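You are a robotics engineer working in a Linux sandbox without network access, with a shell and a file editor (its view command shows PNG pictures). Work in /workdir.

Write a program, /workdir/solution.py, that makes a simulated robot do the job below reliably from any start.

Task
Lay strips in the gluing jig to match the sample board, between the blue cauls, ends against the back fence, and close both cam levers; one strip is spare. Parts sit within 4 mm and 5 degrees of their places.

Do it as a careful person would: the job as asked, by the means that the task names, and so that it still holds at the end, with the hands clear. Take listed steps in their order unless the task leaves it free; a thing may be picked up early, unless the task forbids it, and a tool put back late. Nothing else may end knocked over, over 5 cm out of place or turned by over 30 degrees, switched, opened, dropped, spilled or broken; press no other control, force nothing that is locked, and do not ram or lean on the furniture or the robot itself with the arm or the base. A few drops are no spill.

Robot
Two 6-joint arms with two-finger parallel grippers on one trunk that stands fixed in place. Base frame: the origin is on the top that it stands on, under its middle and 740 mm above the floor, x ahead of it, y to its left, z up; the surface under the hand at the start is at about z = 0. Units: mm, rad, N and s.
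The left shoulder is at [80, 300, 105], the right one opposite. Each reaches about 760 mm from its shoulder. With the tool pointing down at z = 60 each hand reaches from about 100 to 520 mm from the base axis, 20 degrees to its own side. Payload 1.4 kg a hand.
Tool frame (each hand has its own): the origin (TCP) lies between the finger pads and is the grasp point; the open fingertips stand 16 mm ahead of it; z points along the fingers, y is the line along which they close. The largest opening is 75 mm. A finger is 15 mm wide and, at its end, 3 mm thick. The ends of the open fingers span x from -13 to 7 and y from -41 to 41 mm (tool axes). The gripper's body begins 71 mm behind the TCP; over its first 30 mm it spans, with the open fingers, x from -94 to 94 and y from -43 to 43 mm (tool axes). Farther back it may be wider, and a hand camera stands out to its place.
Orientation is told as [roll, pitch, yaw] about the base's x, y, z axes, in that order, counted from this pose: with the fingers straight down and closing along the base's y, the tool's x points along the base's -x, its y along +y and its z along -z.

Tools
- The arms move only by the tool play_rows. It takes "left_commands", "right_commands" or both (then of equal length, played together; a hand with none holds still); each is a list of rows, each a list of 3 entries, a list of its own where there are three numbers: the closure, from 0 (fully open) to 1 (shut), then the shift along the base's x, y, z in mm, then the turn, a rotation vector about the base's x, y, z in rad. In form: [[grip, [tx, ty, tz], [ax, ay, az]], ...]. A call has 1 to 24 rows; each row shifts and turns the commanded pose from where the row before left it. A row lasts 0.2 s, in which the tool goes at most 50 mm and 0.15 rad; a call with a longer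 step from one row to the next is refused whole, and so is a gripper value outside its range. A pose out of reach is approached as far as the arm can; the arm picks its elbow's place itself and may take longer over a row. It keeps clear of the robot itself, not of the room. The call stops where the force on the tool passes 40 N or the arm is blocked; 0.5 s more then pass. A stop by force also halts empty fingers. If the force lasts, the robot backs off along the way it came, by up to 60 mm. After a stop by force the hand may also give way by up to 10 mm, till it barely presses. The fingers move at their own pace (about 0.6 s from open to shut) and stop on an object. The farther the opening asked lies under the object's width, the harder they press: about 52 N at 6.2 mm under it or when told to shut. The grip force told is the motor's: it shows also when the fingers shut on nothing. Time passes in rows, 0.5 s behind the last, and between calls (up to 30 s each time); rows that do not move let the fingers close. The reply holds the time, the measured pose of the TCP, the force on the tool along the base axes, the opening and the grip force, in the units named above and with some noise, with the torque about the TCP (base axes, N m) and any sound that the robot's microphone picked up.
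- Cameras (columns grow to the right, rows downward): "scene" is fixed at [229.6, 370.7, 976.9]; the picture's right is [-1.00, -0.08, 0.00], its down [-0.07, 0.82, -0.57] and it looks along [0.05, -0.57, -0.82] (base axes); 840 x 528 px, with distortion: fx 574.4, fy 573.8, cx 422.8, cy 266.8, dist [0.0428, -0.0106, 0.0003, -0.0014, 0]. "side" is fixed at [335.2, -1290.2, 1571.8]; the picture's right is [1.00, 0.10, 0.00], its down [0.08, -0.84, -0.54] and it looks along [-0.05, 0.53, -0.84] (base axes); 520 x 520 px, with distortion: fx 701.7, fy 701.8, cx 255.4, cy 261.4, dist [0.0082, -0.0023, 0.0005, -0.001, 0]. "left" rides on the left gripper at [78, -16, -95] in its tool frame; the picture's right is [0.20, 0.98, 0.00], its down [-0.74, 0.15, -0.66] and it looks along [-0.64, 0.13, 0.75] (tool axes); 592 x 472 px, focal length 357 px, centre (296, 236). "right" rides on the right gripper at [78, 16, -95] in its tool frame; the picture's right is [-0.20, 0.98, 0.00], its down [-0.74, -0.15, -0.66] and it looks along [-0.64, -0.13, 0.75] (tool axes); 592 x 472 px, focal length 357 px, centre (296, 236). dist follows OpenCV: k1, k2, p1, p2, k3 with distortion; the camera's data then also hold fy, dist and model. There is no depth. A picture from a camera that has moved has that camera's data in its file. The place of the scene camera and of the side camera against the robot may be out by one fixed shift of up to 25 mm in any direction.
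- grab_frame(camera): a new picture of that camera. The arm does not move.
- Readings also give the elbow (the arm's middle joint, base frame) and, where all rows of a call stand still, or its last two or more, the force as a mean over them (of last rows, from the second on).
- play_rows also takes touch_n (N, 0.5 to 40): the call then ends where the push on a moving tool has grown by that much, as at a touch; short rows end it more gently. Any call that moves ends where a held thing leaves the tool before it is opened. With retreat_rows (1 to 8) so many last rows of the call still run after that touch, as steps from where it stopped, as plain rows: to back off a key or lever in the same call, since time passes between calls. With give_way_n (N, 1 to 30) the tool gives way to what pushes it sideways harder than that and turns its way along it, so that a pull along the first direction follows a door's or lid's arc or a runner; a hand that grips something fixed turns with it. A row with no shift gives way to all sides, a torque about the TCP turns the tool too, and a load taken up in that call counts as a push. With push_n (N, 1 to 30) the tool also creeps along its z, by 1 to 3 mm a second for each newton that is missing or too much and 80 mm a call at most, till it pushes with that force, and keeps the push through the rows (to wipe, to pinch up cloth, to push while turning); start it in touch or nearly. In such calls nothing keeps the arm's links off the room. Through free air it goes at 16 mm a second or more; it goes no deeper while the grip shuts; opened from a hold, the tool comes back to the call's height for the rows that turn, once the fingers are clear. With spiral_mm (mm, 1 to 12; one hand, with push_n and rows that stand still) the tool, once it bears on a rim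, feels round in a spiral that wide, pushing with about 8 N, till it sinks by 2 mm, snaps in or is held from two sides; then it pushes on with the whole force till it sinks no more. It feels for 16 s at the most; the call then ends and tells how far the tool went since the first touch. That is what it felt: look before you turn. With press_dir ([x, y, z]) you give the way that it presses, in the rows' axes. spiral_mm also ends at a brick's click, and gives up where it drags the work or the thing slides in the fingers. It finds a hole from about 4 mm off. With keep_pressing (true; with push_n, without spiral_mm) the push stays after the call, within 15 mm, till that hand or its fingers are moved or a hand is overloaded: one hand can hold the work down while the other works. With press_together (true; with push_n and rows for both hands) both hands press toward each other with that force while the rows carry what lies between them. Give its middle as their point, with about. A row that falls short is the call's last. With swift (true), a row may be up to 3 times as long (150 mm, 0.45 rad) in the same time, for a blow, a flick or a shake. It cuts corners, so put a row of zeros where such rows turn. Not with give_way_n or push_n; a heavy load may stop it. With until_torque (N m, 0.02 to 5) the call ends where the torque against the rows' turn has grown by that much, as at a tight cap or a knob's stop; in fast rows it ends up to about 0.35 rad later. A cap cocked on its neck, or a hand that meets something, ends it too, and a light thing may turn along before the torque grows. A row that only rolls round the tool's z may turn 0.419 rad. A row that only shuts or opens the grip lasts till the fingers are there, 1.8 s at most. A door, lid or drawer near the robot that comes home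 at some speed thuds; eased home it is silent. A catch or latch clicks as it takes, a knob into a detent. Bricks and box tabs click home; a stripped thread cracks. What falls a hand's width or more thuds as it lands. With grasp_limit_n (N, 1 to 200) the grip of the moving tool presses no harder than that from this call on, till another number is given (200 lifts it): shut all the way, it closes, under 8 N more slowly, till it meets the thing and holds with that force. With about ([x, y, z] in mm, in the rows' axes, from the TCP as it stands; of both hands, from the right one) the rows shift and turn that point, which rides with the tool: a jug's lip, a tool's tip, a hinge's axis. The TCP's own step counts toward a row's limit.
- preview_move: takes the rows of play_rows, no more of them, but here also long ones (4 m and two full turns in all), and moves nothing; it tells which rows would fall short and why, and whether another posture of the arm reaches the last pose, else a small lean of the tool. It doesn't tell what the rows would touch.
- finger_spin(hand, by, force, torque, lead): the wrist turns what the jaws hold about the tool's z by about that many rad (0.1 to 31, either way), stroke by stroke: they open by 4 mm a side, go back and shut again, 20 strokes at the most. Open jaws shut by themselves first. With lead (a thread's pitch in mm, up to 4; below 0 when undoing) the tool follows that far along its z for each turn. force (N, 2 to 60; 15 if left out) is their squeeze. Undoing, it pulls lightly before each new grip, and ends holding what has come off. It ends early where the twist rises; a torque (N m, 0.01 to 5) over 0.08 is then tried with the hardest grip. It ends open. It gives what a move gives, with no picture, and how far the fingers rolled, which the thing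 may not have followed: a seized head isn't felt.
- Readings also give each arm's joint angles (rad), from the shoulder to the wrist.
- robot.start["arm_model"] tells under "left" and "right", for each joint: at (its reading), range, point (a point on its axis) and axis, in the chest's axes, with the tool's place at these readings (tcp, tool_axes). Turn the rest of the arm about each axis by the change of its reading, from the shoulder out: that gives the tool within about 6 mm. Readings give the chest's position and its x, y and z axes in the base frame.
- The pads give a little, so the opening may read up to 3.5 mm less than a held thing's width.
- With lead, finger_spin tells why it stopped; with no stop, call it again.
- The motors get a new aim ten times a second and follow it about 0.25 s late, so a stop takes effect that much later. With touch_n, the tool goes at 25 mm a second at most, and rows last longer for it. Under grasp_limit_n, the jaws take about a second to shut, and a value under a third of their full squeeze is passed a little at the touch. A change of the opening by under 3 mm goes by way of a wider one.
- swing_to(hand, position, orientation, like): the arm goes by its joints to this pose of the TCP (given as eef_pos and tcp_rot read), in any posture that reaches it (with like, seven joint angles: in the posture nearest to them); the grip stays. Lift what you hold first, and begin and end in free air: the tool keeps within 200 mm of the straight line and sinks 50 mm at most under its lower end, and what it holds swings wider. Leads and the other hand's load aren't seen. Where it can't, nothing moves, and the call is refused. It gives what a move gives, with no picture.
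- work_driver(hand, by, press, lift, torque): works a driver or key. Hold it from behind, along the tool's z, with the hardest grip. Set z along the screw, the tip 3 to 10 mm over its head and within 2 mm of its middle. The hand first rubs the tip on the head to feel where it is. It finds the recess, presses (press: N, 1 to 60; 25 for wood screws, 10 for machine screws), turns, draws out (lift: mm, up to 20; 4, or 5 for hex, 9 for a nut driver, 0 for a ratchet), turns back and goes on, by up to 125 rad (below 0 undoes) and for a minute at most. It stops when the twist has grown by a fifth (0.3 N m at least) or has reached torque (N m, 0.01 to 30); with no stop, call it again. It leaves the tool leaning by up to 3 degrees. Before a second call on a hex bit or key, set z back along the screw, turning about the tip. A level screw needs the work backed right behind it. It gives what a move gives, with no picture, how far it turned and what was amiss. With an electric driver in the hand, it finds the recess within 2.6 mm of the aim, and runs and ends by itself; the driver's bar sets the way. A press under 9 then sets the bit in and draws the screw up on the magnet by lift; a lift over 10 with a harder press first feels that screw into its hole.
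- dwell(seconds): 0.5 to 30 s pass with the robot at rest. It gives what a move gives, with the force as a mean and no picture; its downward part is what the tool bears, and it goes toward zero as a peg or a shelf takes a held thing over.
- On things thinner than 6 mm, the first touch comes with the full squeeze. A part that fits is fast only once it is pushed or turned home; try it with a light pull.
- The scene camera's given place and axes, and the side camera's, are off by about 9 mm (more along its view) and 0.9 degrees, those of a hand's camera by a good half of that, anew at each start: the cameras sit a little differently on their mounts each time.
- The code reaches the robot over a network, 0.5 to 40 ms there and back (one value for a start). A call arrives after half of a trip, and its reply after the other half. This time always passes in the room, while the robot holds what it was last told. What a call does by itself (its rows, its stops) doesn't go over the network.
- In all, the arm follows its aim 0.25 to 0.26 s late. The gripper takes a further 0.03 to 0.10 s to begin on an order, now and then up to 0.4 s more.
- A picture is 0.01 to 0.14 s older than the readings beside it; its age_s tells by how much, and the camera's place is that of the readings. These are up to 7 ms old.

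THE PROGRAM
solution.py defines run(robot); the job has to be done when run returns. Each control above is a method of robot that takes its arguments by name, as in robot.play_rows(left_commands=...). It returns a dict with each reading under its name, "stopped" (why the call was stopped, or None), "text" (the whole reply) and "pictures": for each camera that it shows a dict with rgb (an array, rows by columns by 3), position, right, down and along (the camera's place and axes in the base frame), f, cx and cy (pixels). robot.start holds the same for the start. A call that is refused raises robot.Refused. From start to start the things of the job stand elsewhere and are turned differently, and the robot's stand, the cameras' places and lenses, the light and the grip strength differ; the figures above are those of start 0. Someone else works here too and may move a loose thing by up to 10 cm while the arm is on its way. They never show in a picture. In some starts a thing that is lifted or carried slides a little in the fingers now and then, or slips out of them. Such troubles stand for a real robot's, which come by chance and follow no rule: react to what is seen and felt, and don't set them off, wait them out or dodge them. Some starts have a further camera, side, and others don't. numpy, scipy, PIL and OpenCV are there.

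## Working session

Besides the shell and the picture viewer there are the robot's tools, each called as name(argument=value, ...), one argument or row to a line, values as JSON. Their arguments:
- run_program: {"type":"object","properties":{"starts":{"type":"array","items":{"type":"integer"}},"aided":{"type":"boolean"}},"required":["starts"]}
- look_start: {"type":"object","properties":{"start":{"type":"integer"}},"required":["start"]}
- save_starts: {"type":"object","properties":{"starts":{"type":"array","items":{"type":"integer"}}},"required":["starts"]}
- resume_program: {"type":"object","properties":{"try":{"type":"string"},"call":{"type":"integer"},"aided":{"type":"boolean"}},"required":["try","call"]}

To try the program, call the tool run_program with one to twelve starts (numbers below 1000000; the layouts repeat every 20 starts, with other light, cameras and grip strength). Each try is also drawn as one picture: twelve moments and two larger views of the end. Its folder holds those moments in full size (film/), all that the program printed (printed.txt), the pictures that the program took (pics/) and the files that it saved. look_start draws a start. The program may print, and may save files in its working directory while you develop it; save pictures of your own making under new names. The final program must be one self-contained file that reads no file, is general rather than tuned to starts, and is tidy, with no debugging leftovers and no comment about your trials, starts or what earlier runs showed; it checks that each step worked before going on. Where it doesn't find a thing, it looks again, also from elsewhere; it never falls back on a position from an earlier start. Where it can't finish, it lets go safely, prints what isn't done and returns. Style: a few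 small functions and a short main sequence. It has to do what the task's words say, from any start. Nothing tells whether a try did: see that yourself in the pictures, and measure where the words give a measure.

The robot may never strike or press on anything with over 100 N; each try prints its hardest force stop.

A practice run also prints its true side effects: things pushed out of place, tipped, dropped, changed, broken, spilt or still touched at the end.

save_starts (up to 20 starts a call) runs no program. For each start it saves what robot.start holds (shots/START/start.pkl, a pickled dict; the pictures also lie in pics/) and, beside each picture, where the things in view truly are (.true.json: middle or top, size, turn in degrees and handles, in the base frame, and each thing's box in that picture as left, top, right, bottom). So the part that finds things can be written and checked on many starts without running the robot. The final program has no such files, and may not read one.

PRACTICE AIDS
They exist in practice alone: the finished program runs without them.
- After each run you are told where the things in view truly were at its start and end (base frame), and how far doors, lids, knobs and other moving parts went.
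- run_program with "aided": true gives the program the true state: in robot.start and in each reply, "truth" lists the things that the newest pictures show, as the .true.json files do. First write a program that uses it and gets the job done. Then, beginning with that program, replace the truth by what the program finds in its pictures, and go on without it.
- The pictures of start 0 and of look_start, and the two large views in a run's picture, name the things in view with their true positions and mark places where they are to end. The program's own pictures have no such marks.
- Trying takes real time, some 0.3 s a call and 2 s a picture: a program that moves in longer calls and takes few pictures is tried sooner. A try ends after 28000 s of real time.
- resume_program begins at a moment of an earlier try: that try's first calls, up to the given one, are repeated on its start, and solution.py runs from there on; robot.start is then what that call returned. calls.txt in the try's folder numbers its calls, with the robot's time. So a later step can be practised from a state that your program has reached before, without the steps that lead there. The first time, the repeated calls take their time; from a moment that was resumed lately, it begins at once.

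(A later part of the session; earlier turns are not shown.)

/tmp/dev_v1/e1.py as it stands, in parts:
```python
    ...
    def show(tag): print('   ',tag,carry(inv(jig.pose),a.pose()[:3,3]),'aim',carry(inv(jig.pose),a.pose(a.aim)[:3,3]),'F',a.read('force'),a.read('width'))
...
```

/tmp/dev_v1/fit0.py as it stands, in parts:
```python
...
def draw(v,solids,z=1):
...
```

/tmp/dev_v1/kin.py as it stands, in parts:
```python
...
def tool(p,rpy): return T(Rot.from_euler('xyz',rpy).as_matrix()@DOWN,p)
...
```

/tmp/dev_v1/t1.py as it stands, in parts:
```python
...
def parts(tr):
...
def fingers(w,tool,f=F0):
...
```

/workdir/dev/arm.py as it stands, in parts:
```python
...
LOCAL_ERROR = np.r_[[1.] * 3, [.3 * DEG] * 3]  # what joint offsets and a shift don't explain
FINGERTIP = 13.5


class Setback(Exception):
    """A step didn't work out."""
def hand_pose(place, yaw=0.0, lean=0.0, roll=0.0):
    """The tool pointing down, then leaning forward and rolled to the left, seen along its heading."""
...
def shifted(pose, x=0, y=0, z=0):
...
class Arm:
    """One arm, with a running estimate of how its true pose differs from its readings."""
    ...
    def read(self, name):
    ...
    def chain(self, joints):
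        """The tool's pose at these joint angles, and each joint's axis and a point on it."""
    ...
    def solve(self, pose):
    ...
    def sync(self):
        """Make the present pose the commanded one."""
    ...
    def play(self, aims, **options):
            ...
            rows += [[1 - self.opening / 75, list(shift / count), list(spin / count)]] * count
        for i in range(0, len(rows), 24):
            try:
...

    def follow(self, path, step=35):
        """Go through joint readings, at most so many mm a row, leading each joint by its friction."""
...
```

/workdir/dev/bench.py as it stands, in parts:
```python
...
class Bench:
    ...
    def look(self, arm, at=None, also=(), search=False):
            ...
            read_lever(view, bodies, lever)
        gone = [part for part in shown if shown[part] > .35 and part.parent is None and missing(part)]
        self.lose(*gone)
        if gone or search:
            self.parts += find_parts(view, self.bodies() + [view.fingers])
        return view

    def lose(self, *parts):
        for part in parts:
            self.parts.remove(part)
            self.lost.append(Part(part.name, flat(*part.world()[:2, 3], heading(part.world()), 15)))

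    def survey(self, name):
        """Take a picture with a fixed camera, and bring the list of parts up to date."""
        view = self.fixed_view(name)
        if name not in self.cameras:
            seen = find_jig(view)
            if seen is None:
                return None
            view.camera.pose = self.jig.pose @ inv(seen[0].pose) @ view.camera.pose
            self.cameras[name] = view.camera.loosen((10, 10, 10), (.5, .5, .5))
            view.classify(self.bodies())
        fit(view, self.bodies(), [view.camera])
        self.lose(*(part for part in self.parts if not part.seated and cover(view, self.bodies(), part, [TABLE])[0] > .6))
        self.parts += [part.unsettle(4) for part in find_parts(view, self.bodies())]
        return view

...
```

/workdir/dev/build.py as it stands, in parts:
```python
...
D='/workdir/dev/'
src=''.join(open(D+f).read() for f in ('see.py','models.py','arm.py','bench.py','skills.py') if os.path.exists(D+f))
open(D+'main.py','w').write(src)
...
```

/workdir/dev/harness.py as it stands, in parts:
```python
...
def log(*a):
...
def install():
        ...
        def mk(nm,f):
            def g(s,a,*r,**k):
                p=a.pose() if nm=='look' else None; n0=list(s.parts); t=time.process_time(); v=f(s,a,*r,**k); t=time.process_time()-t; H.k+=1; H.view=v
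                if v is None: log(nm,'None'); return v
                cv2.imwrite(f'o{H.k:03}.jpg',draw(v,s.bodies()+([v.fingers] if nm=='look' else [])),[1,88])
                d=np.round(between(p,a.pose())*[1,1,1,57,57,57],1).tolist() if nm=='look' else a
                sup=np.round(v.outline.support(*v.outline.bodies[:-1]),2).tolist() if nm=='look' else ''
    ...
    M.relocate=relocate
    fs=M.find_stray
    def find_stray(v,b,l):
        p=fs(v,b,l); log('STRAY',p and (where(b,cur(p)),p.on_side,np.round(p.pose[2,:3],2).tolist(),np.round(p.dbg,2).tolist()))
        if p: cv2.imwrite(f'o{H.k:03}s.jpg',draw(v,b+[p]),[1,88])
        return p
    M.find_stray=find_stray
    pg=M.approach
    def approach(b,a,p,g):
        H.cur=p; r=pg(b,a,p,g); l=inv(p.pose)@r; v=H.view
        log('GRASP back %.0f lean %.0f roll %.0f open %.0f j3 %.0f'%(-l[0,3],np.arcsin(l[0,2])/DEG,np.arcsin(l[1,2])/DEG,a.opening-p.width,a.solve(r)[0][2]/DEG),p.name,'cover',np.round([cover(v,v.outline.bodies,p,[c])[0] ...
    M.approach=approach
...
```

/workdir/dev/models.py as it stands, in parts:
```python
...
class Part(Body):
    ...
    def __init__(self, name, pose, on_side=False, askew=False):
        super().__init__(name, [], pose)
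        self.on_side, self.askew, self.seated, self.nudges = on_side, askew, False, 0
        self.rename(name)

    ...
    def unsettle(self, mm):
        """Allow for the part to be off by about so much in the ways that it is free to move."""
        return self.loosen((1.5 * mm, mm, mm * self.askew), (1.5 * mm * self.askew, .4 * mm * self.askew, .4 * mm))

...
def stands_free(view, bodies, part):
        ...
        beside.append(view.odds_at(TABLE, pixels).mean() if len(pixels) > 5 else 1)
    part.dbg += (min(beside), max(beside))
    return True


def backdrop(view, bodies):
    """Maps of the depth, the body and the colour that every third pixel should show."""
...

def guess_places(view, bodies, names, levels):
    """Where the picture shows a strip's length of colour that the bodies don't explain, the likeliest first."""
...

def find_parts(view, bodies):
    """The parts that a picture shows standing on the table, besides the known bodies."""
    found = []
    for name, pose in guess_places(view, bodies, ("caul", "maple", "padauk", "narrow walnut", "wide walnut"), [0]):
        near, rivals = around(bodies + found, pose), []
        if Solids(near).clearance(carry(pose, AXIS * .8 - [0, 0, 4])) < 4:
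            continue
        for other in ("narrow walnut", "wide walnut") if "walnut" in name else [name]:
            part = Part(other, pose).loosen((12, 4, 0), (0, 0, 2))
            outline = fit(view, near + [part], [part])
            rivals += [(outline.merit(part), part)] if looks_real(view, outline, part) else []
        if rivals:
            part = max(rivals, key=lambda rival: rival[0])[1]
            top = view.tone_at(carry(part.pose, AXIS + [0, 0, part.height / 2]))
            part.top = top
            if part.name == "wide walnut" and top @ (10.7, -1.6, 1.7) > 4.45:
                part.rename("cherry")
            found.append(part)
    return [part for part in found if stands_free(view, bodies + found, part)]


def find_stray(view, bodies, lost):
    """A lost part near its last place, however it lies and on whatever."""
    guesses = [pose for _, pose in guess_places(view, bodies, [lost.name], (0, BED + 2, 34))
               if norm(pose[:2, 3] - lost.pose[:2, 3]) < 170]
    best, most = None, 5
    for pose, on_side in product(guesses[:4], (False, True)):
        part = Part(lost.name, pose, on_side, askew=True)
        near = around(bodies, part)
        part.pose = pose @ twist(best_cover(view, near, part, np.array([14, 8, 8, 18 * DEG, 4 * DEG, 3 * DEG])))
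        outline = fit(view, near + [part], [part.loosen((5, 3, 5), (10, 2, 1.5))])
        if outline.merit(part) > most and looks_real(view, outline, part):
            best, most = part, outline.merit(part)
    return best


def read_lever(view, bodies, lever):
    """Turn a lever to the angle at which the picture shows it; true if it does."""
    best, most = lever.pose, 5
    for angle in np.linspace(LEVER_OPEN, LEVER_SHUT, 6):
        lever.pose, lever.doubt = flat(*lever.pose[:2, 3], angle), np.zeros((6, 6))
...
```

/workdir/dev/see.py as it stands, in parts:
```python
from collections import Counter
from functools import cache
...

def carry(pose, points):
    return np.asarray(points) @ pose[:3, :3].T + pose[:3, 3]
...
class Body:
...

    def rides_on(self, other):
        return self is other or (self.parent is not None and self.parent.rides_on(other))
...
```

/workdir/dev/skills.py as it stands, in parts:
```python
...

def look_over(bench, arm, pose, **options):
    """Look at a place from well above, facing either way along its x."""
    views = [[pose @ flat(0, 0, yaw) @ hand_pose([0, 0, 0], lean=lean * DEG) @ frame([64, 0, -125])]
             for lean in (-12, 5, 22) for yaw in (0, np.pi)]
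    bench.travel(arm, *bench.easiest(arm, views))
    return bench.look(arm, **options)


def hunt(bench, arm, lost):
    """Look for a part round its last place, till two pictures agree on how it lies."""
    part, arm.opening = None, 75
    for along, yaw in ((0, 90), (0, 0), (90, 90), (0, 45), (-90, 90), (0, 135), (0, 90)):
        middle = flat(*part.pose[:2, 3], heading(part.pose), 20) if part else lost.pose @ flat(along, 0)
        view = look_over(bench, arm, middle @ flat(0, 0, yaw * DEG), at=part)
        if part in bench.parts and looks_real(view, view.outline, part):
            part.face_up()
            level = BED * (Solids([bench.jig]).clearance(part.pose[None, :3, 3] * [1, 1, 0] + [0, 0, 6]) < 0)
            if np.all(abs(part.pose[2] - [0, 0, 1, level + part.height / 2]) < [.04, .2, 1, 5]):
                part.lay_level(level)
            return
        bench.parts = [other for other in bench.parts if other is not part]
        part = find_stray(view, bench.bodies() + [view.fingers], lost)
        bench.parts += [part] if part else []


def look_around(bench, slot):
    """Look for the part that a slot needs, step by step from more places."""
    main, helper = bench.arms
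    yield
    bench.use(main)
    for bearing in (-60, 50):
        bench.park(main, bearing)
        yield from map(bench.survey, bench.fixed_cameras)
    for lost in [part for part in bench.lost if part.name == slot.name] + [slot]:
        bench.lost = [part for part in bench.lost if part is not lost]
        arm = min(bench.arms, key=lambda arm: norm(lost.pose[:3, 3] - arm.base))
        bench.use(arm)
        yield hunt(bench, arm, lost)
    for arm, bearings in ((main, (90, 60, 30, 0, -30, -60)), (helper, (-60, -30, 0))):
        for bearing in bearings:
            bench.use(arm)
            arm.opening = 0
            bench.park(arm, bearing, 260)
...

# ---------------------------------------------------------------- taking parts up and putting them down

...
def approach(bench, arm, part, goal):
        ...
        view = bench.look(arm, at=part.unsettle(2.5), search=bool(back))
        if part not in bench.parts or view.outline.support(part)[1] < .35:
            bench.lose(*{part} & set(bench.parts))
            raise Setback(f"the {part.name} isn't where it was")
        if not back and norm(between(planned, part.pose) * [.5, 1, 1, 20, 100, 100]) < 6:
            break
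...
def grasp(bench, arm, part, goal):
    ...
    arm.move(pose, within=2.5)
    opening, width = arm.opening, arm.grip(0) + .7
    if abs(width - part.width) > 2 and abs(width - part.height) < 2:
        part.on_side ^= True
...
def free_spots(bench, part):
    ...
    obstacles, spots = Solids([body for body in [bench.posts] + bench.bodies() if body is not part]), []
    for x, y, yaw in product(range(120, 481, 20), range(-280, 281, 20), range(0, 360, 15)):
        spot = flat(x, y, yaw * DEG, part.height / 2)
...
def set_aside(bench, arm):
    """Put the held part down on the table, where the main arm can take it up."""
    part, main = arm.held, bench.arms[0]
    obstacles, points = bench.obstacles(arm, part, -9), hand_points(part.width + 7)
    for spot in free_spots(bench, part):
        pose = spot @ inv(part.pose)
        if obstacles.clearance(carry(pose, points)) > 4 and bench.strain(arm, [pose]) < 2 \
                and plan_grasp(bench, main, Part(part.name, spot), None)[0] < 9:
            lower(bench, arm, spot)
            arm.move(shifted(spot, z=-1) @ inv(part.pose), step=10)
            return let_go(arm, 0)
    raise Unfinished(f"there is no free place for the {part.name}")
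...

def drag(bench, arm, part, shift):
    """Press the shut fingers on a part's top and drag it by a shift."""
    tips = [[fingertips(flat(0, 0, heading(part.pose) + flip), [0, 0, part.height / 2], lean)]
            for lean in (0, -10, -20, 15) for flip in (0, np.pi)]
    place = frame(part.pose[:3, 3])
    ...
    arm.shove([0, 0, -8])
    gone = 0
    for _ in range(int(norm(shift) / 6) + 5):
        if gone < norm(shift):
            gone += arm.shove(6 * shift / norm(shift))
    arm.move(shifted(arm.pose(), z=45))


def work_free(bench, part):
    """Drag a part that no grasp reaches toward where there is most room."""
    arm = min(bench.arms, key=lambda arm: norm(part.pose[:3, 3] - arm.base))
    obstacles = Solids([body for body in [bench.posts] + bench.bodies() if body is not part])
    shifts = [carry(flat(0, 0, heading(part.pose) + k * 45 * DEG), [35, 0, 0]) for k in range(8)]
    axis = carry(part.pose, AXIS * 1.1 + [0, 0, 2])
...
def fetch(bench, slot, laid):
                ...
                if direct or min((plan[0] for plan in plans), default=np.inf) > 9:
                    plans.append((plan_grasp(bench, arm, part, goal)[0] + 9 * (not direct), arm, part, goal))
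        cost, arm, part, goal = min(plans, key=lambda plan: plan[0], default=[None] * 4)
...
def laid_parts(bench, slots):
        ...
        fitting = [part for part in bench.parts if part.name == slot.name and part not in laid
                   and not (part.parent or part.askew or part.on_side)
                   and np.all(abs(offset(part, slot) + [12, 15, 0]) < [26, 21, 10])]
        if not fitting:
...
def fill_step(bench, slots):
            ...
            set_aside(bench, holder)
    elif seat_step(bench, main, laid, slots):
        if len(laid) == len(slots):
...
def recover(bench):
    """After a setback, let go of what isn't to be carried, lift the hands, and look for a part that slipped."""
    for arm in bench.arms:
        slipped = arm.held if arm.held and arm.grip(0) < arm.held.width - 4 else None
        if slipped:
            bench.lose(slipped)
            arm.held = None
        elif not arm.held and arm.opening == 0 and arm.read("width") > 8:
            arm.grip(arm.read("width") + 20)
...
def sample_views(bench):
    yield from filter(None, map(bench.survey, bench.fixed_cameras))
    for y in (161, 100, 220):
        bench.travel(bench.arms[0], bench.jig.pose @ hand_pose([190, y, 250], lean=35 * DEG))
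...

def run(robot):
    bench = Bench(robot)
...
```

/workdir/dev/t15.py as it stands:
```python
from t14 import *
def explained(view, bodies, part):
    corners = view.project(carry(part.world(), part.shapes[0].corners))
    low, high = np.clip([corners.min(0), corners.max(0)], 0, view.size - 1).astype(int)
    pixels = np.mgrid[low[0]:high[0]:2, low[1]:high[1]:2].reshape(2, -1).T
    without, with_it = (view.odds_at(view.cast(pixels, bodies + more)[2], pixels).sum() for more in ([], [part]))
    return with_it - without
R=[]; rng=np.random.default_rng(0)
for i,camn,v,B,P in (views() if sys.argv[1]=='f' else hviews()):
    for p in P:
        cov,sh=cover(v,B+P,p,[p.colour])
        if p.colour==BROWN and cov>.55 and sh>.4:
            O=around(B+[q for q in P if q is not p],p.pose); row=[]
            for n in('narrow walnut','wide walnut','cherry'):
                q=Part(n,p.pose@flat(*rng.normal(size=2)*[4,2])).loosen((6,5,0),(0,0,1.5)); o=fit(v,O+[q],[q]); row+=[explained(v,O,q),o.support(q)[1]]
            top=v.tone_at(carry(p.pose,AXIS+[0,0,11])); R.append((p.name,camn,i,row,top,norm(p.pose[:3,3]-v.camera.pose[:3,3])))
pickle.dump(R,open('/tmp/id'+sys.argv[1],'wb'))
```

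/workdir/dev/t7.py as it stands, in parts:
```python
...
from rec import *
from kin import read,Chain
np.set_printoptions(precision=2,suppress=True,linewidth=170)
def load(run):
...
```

```bash
cd /workdir/dev; cp -r /workdir/dev /tmp/dev_v2 2>/dev/null; python3 - <<'E'
s=open('models.py').read()
s=s.replace('''        self.on_side, self.askew, self.seated, self.nudges = on_side, askew, False, 0
''','''        self.on_side, self.askew, self.measured, self.seated, self.nudges = on_side, askew, False, False, 0
''')
s=s.replace("return self.loosen((1.5 * mm, mm, mm * self.askew), (1.5 * mm * self.askew, .4 * mm * self.askew, .4 * mm))",
 "return self.loosen((1.5 * mm, mm, .4 * mm * self.askew), (mm * self.askew, .2 * mm * self.askew, .4 * mm))")
s=s.replace('''    part.dbg += (min(beside), max(beside))
    return True
''','''    return min(beside) > .12
''')
a=s.index('def backdrop'); b=s.index('def guess_places')
s=s[:a]+'''def explained(view, bodies, part):
    """How many more pixels have the expected colour with a part among the bodies than without it."""
    corners = view.project(carry(part.world(), part.shapes[0].corners))
    low, high = np.clip([corners.min(0), corners.max(0)], 0, view.size - 1).astype(int)
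    pixels = np.mgrid[low[0]:high[0]:2, low[1]:high[1]:2].reshape(2, -1).T
    without, with_it = (view.odds_at(view.cast(pixels, bodies + more)[2], pixels).sum() for more in ([], [part]))
    return with_it - without


def backdrop(view, bodies):
    """Maps of the depth, the body and the colour that every third pixel should show."""
    pixels = np.mgrid[1:view.size[1]:3, 1:view.size[0]:3][::-1].transpose(1, 2, 0)
    return [values.reshape(pixels.shape[:2]) for values in view.cast(pixels.reshape(-1, 2), bodies)]


def coverage(view, bodies, colour):
    """A function that tells, for many poses of a part, how much of its colour it covers that the bodies leave open."""
    depth, _, colours = backdrop(view, bodies)
    odds = view.odds[:, 1::3, 1::3]
    gain = odds[colour] - np.take_along_axis(odds, colours[None], 0)[0]
    grids = [np.mgrid[-.5:.5:2j, -.25:.25:2j, -.25:.25:2j], np.mgrid[-.48:.48:25j, -.5:.5:2j, -.33:.33:3j],
             np.mgrid[-.48:.48:25j, -.33:.33:3j, -.5:.5:2j]]
    points = np.vstack([grid.reshape(3, -1).T for grid in grids])

    def covered(part, poses):
        size, poses = np.array([LENGTH, part.width, part.height]), inv(view.camera.world()) @ poses
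        patches = np.sign(points) * (abs(points) > .49) * size.prod() / size / [4, 75, 75]
        axes = poses[:, :3, :3].transpose(0, 2, 1)
        seen = points * size @ axes + poses[:, None, :3, 3]
        far = np.maximum(seen[..., 2], 20)
        pixels = view.f * seen[..., :2] / far[..., None] + view.centre
        x, y = (np.clip(pixels[..., i] / 3, 0, gain.shape[1 - i] - 1).astype(int) for i in (0, 1))
        area = np.maximum(-np.sum(patches @ axes * seen, 2), 0) * 170 ** 2 / far ** 3
        return np.sum(area * gain[y, x] * view.inside(pixels) * (far < depth[y, x] + 4), 1) / 40

    return covered


def relocate(view, bodies, part):
    """Look for a part farther afield than a fit does, and move it if its edges show better there."""
    spread = np.array((35, 0, 5, 0, 8 * DEG, 0) if part.parent else (35, 12, 0, 0, 0, 4 * DEG))
    covered = coverage(view, [body for body in bodies if body is not part], part.colour)
    step = spread * climb(lambda tries, _: covered(part, part.world() @ twists(tries * spread)), np.zeros(6))
    if norm(step * [1, 1, 1, 20, 100, 100]) < 5:
        return False
    old = fit(view, bodies, [part]).merit(part), part.pose, part.doubt
    part.pose, part.doubt = part.pose @ twist(step), np.diag((spread / 4) ** 2)
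    if fit(view, bodies, [part]).merit(part) > old[0] + 3:
        return True
    _, part.pose, part.doubt = old
    return False


def identify(view, bodies, part):
    """Make a brown strip the kind whose width and tone fit the picture best."""
    if part.colour != BROWN or part.measured:
        return
    others, rivals = [body for body in around(bodies, part.pose) if body is not part], []
    redness = np.clip(view.tone_at(carry(part.pose, AXIS + [0, 0, 11])) @ (10.7, -1.6, 1.7) - 4.45, -1, 1)
    for name, favour in (("narrow walnut", 1), ("wide walnut", 1), ("cherry", 1 + .3 * redness)):
        rival = Part(name, part.pose).loosen((4, 5, 0), (0, 0, 1.5))
        fit(view, others + [rival], [rival])
        rivals.append((favour * explained(view, others, rival), name, rival.pose))
    _, name, pose = max(rivals)
    if name != part.name:
        part.pose = pose
        part.rename(name)


'''+s[b:]
a=s.index('def find_parts'); b=s.index('def read_lever')
s=s[:a]+'''def find_parts(view, bodies):
    """The parts that a picture shows standing on the table, besides the known bodies."""
    found = []
    for name, pose in guess_places(view, bodies, ("caul", "maple", "padauk", "narrow walnut", "wide walnut"), [0]):
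        part, near = Part(name, pose).loosen((12, 4, 0), (0, 0, 2)), around(bodies + found, pose)
        if Solids(near).clearance(carry(pose, AXIS * .8 - [0, 0, 4])) > 4 \\
                and looks_real(view, fit(view, near + [part], [part]), part):
            identify(view, near, part)
            found.append(part)
    return [part for part in found if stands_free(view, bodies + found, part)]


def terrain(bodies):
    """How high the bodies stand over each square millimetre of FLOOR."""
    heights = np.zeros(np.multiply(FLOOR.shape[:2], CELL), np.float32)
    solids = [carry(body.world(), shape.corners) for body in bodies for shape in body.shapes]
    for corners in sorted(solids, key=lambda corners: corners[:, 2].max()):
        outline = cv2.convexHull((corners[:, :2] - FLOOR[0, 0])[:, ::-1].round().astype(np.int32))
        cv2.fillConvexPoly(heights, outline, corners[:, 2].max())
    return cv2.erode(heights, np.ones((5, 5)))


def resting(part, heights, places):
    """The poses in which a part lies on the heights, one for each row of x, y, yaw and roll."""
    along, slopes = np.linspace(-99, 99, 19), np.linspace(-.4, .4, 41)
    section = np.mgrid[0:1, -.5:.5:3j, -.5:.5:3j].reshape(3, -1).T * [0, part.width, part.height]
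    axes = Rotation.from_euler("ZX", places[:, 2:]).as_matrix().transpose(0, 2, 1)
    points = (np.outer(along, [1, 0, 0])[:, None] + section) @ axes[:, None]
    x, y = (np.clip(points[..., i] + places[:, i, None, None] - FLOOR[0, 0, i], 0, heights.shape[i] - 1).astype(int)
            for i in (0, 1))
    needed = (heights[x, y] - points[..., 2]).max(2)
    levels = (needed[:, None] - np.outer(slopes, along)).max(2)
    spins = Rotation.from_euler("ZYX", np.c_[places[:, 2], -np.arctan(slopes[levels.argmin(1)]), places[:, 3]])
    return twists(np.c_[places[:, :2], levels.min(1), spins.as_rotvec()])


def find_stray(views, bodies, name, guesses):
    """A part near one of the guesses, lying on whatever and however, and in how many of the views it shows so."""
    heights, rivals = terrain(bodies), []
    covers = [coverage(view, bodies + [view.fingers], KINDS[name][0]) for view in views]
    for roll, play in ((0, 0), (90, 0), (45, 15), (-45, 15)):
        part, spread = Part(name, np.eye(4)), np.array([16, 8, 3 * DEG, play * DEG])

        def poses(guess, tries):
            places = carry(guess, tries[:, :3] * spread[:3] * [1, 1, 0])[:, :2]
            return resting(part, heights, np.c_[places, tries[:, 2:] * spread[2:] + [heading(guess), roll * DEG]])

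        def merit(poses):
            return sum(covered(part, poses) for covered in covers)

        tried = np.vstack([poses(guess, climb(lambda tries, _: merit(poses(guess, tries)), np.zeros(4))[None])
                           for guess in guesses])
        part.pose = tried[merit(tried).argmax()]
        part.face_up()
        part.askew = part.pose[2, 2] < .9995
        near = around(bodies, part.pose)
        outlines = [fit(view, near + [view.fingers, part], [part.unsettle(1.5)]) for view in views]
        seen = sum(looks_real(view, outline, part) for view, outline in zip(views, outlines))
        part.dbg = (roll, merit(tried).max(), sum(outline.merit(part) for outline in outlines), seen)
        rivals.append((merit(tried).max() + sum(outline.merit(part) for outline in outlines) - 2 * play, seen, part))
    find_stray.rivals = rivals
    return max(rivals, key=lambda rival: rival[0])[:0:-1]


'''+s[b:]
open('models.py','w').write(s)

s=open('see.py').read()
s=s.replace('''def carry(pose''','''def twists(sixes):
    poses = np.tile(np.eye(4), (len(sixes), 1, 1))
    poses[:, :3, :3], poses[:, :3, 3] = Rotation.from_rotvec(sixes[:, 3:]).as_matrix(), sixes[:, :3]
    return poses


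def carry(pose''',1)
s=s.replace('''    def rides_on(self, other):''','''    def frozen(self):
        return Body(self.name, self.shapes, self.world())

    def rides_on(self, other):''',1)
s=s.replace("from collections import Counter","import re\nfrom collections import Counter")
open('see.py','w').write(s)

s=open('arm.py').read()
a=s.index('        for i in range(0, len(rows), 24):'); b=s.index('    def follow')
s=s[:a]+'''        self.aim = aims[-1]
        for i in range(0, len(rows), 24):
            try:
                self.reply = self.robot.play_rows(**{f"{self.side}_commands": rows[i:i + 24]}, **options)
            except self.robot.Refused as refusal:
                self.sync()
                raise Setback(f"the {self.side} arm: {refusal}")
            short = [float(mm) + 30 * float(rad) for mm, rad in re.findall(SHORTFALL, self.reply["text"])]
            trouble = self.reply["stopped"] or (max(short, default=0) > 4 and "a pose is out of reach")
            if trouble or (short and len(rows) <= 24):
                self.sync()
            if trouble:
                raise Setback(f"the {self.side} arm: {trouble}")
        self.tool.pose = self.pose()

'''+s[b:]
s=s.replace("FINGERTIP = 13.5\n",'FINGERTIP = 13.5\nSHORTFALL = r"short by (\\d+\\.?\\d*) mm and (\\d+\\.?\\d*) rad"\n')
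open('arm.py','w').write(s)

s=open('bench.py').read()
a=s.index('        gone = [part for part in shown'); b=s.index('    def survey')
s=s[:a]+'''        gone = [part for part in shown if shown[part] > .35 and part.parent is None and missing(part)]
        self.lose(*gone)
        if gone or search:
            self.add(find_parts(view, self.bodies() + [view.fingers]))
        view.camera, view.fingers = view.camera.frozen(), view.fingers.frozen()
        return view

    def lose(self, *parts):
        """Strike parts off the list, and note where to look for them."""
        for part in parts:
            self.parts.remove(part)
            self.lost.append(Part(part.name, flat(*part.world()[:2, 3], heading(part.world()), 15)))

    def add(self, parts):
        """List parts; each may be one that was lost nearby."""
        for part in parts:
            self.parts.append(part)
            same = [lost for lost in self.lost if lost.colour == part.colour and norm((lost.pose - part.pose)[:2, 3]) < 130]
            self.lost = [lost for lost in self.lost if lost not in same[:1]]

'''+s[b:]
s=s.replace('''        self.lose(*(part for part in self.parts if not part.seated and cover(view, self.bodies(), part, [TABLE])[0] > .6))
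        self.parts += [part.unsettle(4) for part in find_parts(view, self.bodies())]
''','''        self.parts = [part for part in self.parts
                      if part.seated or part.parent or cover(view, self.bodies(), part, [TABLE])[0] < .6]
        self.add([part.unsettle(4) for part in find_parts(view, self.bodies())])
''')
open('bench.py','w').write(s)

s=open('skills.py').read()
a=s.index('def look_over'); b=s.index('# ---------------------------------------------------------------- taking parts up')
s=s[:a]+'''def look_over(bench, arm, pose, **options):
    """Look at a place from well above, facing either way along its x."""
    arm.opening = 75
    obstacles, points = bench.obstacles(arm, None, 30), hand_points(75)
    views = [pose @ flat(0, 0, yaw) @ hand_pose([0, 0, 0], lean=lean * DEG) @ frame([64, 0, -height])
             for height in (125, 200) for lean in (-12, 5, 22) for yaw in (0, np.pi)]
    clear = [[view] for view in views if obstacles.clearance(carry(view, points)) > 15]
    if not clear:
        raise Setback("there is no room to look from")
    bench.travel(arm, *bench.easiest(arm, clear))
    return bench.look(arm, **options)


def arm_for(bench, part):
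    """Get the main arm ready if a part is within its reach, else the nearer one."""
    arm = min(bench.arms, key=lambda arm: max(norm(part.pose[:3, 3] - arm.base), 560))
    bench.use(arm)
    return arm


def hunt(bench, lost):
    """Look for a part round its last place, from more and more sides, till pictures agree on how it lies."""
    arm, views, guesses = arm_for(bench, lost), [], []
    for along, yaw in ((0, 90), (0, 0), (0, 45), (90, 90), (-90, 90), (0, 135)):
        middle = guesses[0] if guesses else lost.pose @ flat(along, 0)
        views.append(look_over(bench, arm, middle @ flat(0, 0, yaw * DEG)))
        places = guess_places(views[-1], bench.bodies() + [views[-1].fingers], [lost.name], (0, BED + 2, 34))
        guesses += [pose for _, pose in places if norm((pose - lost.pose)[:2, 3]) < 200][:3]
        if guesses:
            part, seen = find_stray(views[-3:], bench.bodies(), lost.name, guesses)
            guesses = [flat(*part.pose[:2, 3], heading(part.pose), 20)] if seen else []
            if seen > 1:
                part.measured = part.on_side or part.askew
                return bench.add([part])


def surveys(bench):
    """Pictures of the fixed cameras, with the main arm swung to one side and then to the other."""
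    bench.use(bench.arms[0])
    for bearing in (-60, 50):
        bench.park(bench.arms[0], bearing)
        yield from filter(None, map(bench.survey, bench.fixed_cameras))


def look_around(bench, slot):
    """Look for the part that a slot needs, step by step from more places."""
    main, helper = bench.arms
    yield
    yield from surveys(bench)
    for part in [part for part in bench.parts if part.colour == slot.colour and not part.measured]:
        view = look_over(bench, arm_for(bench, part), part.pose, at=part.unsettle(2.5))
        yield identify(view, bench.bodies() + [view.fingers], part)
    yield hunt(bench, slot)
    for arm, bearings in ((main, (90, 60, 30, 0, -30, -60)), (helper, (-60, -30, 0))):
        for bearing in bearings:
            bench.use(arm)
            arm.opening = 0
            bench.park(arm, bearing, 260)
            yield bench.look(arm, search=True)


'''+s[b:]
s=s.replace('''        if part not in bench.parts or view.outline.support(part)[1] < .35:
            bench.lose(*{part} & set(bench.parts))
            raise Setback(f"the {part.name} isn't where it was")
''','''        if part not in bench.parts or view.outline.support(part)[1] < .35 \\
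                or cover(view, view.outline.bodies, part, [part.colour])[0] < .25:
            bench.lose(*{part} & set(bench.parts))
            raise Setback(f"the {part.name} isn't where it was")
        if back:
            name = part.name
            identify(view, view.outline.bodies, part)
            if part.name != name:
                raise Setback(f"what seemed a {name} is a {part.name}")
''')
s=s.replace('''    opening, width = arm.opening, arm.grip(0) + .7
''','''    opening, width, part.measured = arm.opening, arm.grip(0) + .7, True
''')
s=s.replace("product(range(120, 481, 20)","product(range(200, 481, 20)")
s=s.replace('''    part, main = arm.held, bench.arms[0]
    obstacles, points = bench.obstacles(arm, part, -9), hand_points(part.width + 7)
''','''    part, main = arm.held, bench.arms[0]
    bench.use(arm)
    bench.survey(bench.fixed_cameras[0])
    obstacles, points = bench.obstacles(arm, part, -9), hand_points(part.width + 7)
''')
s=s.replace('''            arm.move(shifted(spot, z=-1) @ inv(part.pose), step=10)
''','''            arm.move(shifted(spot, z=-4) @ inv(part.pose), step=10)
            part.relays += 1
''')
s=s.replace('''    arm = min(bench.arms, key=lambda arm: norm(part.pose[:3, 3] - arm.base))
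    obstacles = Solids([body for body in [bench.posts] + bench.bodies() if body is not part])
    shifts''','''    arm = arm_for(bench, part)
    obstacles = Solids([body for body in [bench.posts] + bench.bodies() if body is not part])
    shifts''')
s=s.replace('''    bench.use(arm)
    drag(bench, arm, part, shift)
    part.pose = frame(shift) @ part.pose
    bench.lose(part)
    hunt(bench, arm, bench.lost.pop())
''','''    drag(bench, arm, part, shift)
    part.pose = frame(shift) @ part.pose
    bench.lose(part)
''')
s=s.replace("+ 9 * (not direct), arm, part, goal))","+ (9 + 30 * part.relays) * (not direct), arm, part, goal))")
s=s.replace('''                   and not (part.parent or part.askew or part.on_side)
''','''                   and not (part.parent or part.askew or part.on_side) and abs((part.pose - slot.pose)[2, 3]) < 4
''')
s=s.replace('''    gone = 0
    for _ in range(6):
        last, gone = gone, arm.shove(5 * slot.pose[:3, 0])
        if _ and last + gone < 3.5 and offset(part, slot)[0] > -4:
            break
''','''    if (part.world() - slot.pose)[2, 3] > 11:
        raise Setback(f"the {part.name} doesn't come down on the jig's bed")
    gone = np.inf
    for _ in range(6):
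        last, gone = gone, arm.shove(5 * slot.pose[:3, 0])
        if last + gone < 3.5 and offset(part, slot)[0] > -4:
            break
''')
s=s.replace('''    elif seat_step(bench, main, laid, slots):''','''    elif bench.lost:
        hunt(bench, bench.lost.pop())
    elif seat_step(bench, main, laid, slots):''')
s=s.replace('''    bench.use(arm)
    arm.opening = 75
    view = look_over(''','''    bench.use(arm)
    view = look_over(''')
s=s.replace('''    """After a setback, let go of what isn't to be carried, lift the hands, and look for a part that slipped."""
    for arm in bench.arms:
        slipped = arm.held if arm.held and arm.grip(0) < arm.held.width - 4 else None
        if slipped:
            bench.lose(slipped)
''','''    """After a setback, note a part that slipped, let go of what isn't to be carried, and lift the hands."""
    for arm in bench.arms:
        if arm.held and arm.grip(0) < arm.held.width - 4:
            bench.lose(arm.held)
''')
s=s.replace('''        if slipped:
            bench.use(arm)
            hunt(bench, arm, bench.lost[-1])
''','')
s=s.replace('''    yield from filter(None, map(bench.survey, bench.fixed_cameras))
    for y in (161''','''    yield from list(surveys(bench))
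    for y in (161''')
a=s.index('def run(robot)')
s=s[:a]+'''def withdraw(bench):
    """Put down what a hand still holds, and draw both hands clear; true once they are."""
    for arm in bench.arms:
        if arm.held:
            set_aside(bench, arm)
        bench.park(arm)
    return True


def run(robot):
    bench = Bench(robot)
    try:
        set_up(bench)
        slots = make_slots(bench.jig, study_sample(bench))
        keep_at(bench, lambda: fill_step(bench, slots), "the jig isn't filled", 70)
        for lever in bench.levers:
            keep_at(bench, lambda: swing_step(bench, lever, LEVER_SHUT), "a lever isn't shut", 5)
        print("done")
    except (Unfinished, Setback) as reason:
        print("not done:", reason)
    try:
        keep_at(bench, lambda: withdraw(bench), "the hands aren't clear", 3)
    except Unfinished as reason:
        print("not done:", reason)
'''
open('skills.py','w').write(s)
s=open('models.py').read()
s=s.replace('''        self.on_side, self.askew, self.measured, self.seated, self.nudges = on_side, askew, False, False, 0
''','''        self.on_side, self.askew, self.measured, self.seated = on_side, askew, False, False
        self.nudges = self.relays = 0
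''')
open('models.py','w').write(s)

s=open('harness.py').read()
a=s.index("    fs=M.find_stray"); b=s.index("    pg=M.approach")
s=s[:a]+'''    fs=M.find_stray
    def find_stray(vs,b,name,g):
        t=time.process_time(); p,seen=fs(vs,b,name,g); t=time.process_time()-t; H.cur=p
        H.bench.parts.append(p); c=compare(H.bench); H.bench.parts.remove(p)
        log('STRAY %.1fs'%t,where(b,p),'side' if p.on_side else '',np.round(p.pose[2,:3],2).tolist(),[np.round(r[2].dbg).astype(int).tolist() for r in M.find_stray.rivals],'|',c)
        cv2.imwrite(f'o{H.k:03}s.jpg',draw(vs[-1],b+[p,vs[-1].fingers]),[1,88])
        pickle.dump(([v.snap for v in vs],[(x.name,x.world(),getattr(x,'on_side',0)) for x in b],name,g,H.robot.last.get('truth'),X(H.bench) if H.lev else None),open(f's{H.k:03}.pkl','wb'))
        return p,seen
    M.find_stray=find_stray
'''+s[b:]
s=s.replace("                if v is None: log(nm,'None'); return v\n","                if v is None: log(nm,'None'); return v\n                if nm=='look': pic=H.robot.last['pictures'][a.side]; v.snap=(cv2.imencode('.png',pic['rgb'][:405])[1],{k:pic[k] for k in('f','cx','cy')},v.camera.pose,v.fingers.pose,float(a.read('width')))\n")
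s=s.replace("l[0,2])/DEG,np.arcsin(l[1,2])/DEG,a.opening-p.width,a.solve(r)[0][2]/DEG),p.name,'cover',np.round([cover(v,v.outline.bodies,p,[c])[0] for c in range(6)],2).tolist(),round","l[0,2])/DEG,np.arcsin(l[1,2])/DEG,a.opening-p.width,a.solve(r)[0][2]/DEG),p.name,round")
open('harness.py','w').write(s)
E
cat > drops.py <<'E'
"""dev: stages drops (opens the fingers at a random moment of a carry) to practise the recovery"""
import harness
from harness import *
rng=np.random.default_rng(int(time.time()*1000)%100000+os.getpid())
S=dict(left=None,count=0,next=True)
def run(robot):
    play=Arm.play
    def staged(s,aims,**k):
        if s.held is not None and S['left'] is not None and s.opening==0 and len(aims)>0:
            poses=[s.chain(a)[0][:3,3] for a in [s.aim,*aims]]
            if S['left']>=len(aims): S['left']-=len(aims)
            else:
                n=S['left']; S['left']=None
                if n: play(s,aims[:n])
                log('DROP',s.held.name,np.round(s.held.world()[:3,3]).tolist())
                s.opening=s.held.width+12; play(s,aims[n:n+2]); s.sync(); s.opening=0
                raise Setback('staged drop')
        play(s,aims,**k)
    Arm.play=staged
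    pk=M.pick
    def pick(b,a,p,g):
        pk(b,a,p,g); S['count']+=1
        if S['count']%3==0 and S['count']<20: S['left']=int(rng.integers(3,26))
    M.pick=pick
    lg=M.let_go
    def let_go(*a): S['left']=None; lg(*a)
    M.let_go=let_go
    harness.run(robot)
E
python3 build.py drops; python3 t14.py h | tail -22
```

```text
1634 linesTraceback (most recent call last):
  File "/workdir/dev/t14.py", line 18, in <module>
    tot['hit']+=1; G.append(m[0].dbg); TP.append((p.name,camn,m[0].top)); e=between(p.pose,m[0].pose)[:2]
                                                              ^^^^^^^^
AttributeError: 'Part' object has no attribute 'top'
```

```bash
cd /workdir/dev; sed -i 's/ TP.append((p.name,camn,m\[0\].top));//' t14.py; (python3 t14.py f > /tmp/f.txt & python3 t14.py h > /tmp/h.txt; wait); grep -h -o "[a-z ]*!=[a-z ]*\|FALSE[^|]*\|Counter.*" /tmp/f.txt /tmp/h.txt
```

```text
FALSE maple [-60. 284.] [0.65 0.69 1.   0.54]
 narrow walnut!=wide walnut 
 narrow walnut!=wide walnut 
FALSE wide walnut [291. -49.] [0.71 0.71 0.9  0.36]
FALSE maple [340.  64.] [0.55 0.41 0.94 0.39]
FALSE wide walnut [379.  22.] [0.67 0.8  0.72 0.48] 
FALSE maple [ 252. -901.] [0.71 0.85 0.72 0.38]
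 narrow walnut!=cherry 
 wide walnut!=cherry 
 narrow walnut!=wide walnut 
 wide walnut!=cherry 
 narrow walnut!=wide walnut 
FALSE maple [568. -29.] [0.63 0.54 1.   0.69]
FALSE maple [109. -95.] [0.57 0.52 1.   0.4 ]
Counter({'hit': 535, 't': 293.97166964200005, 'miss': 41, 'off': 27, 'false': 7, 'wrong': 7})
Counter({'t': 102.749537468, 'hit': 39, 'miss': 29, 'off': 3})
```

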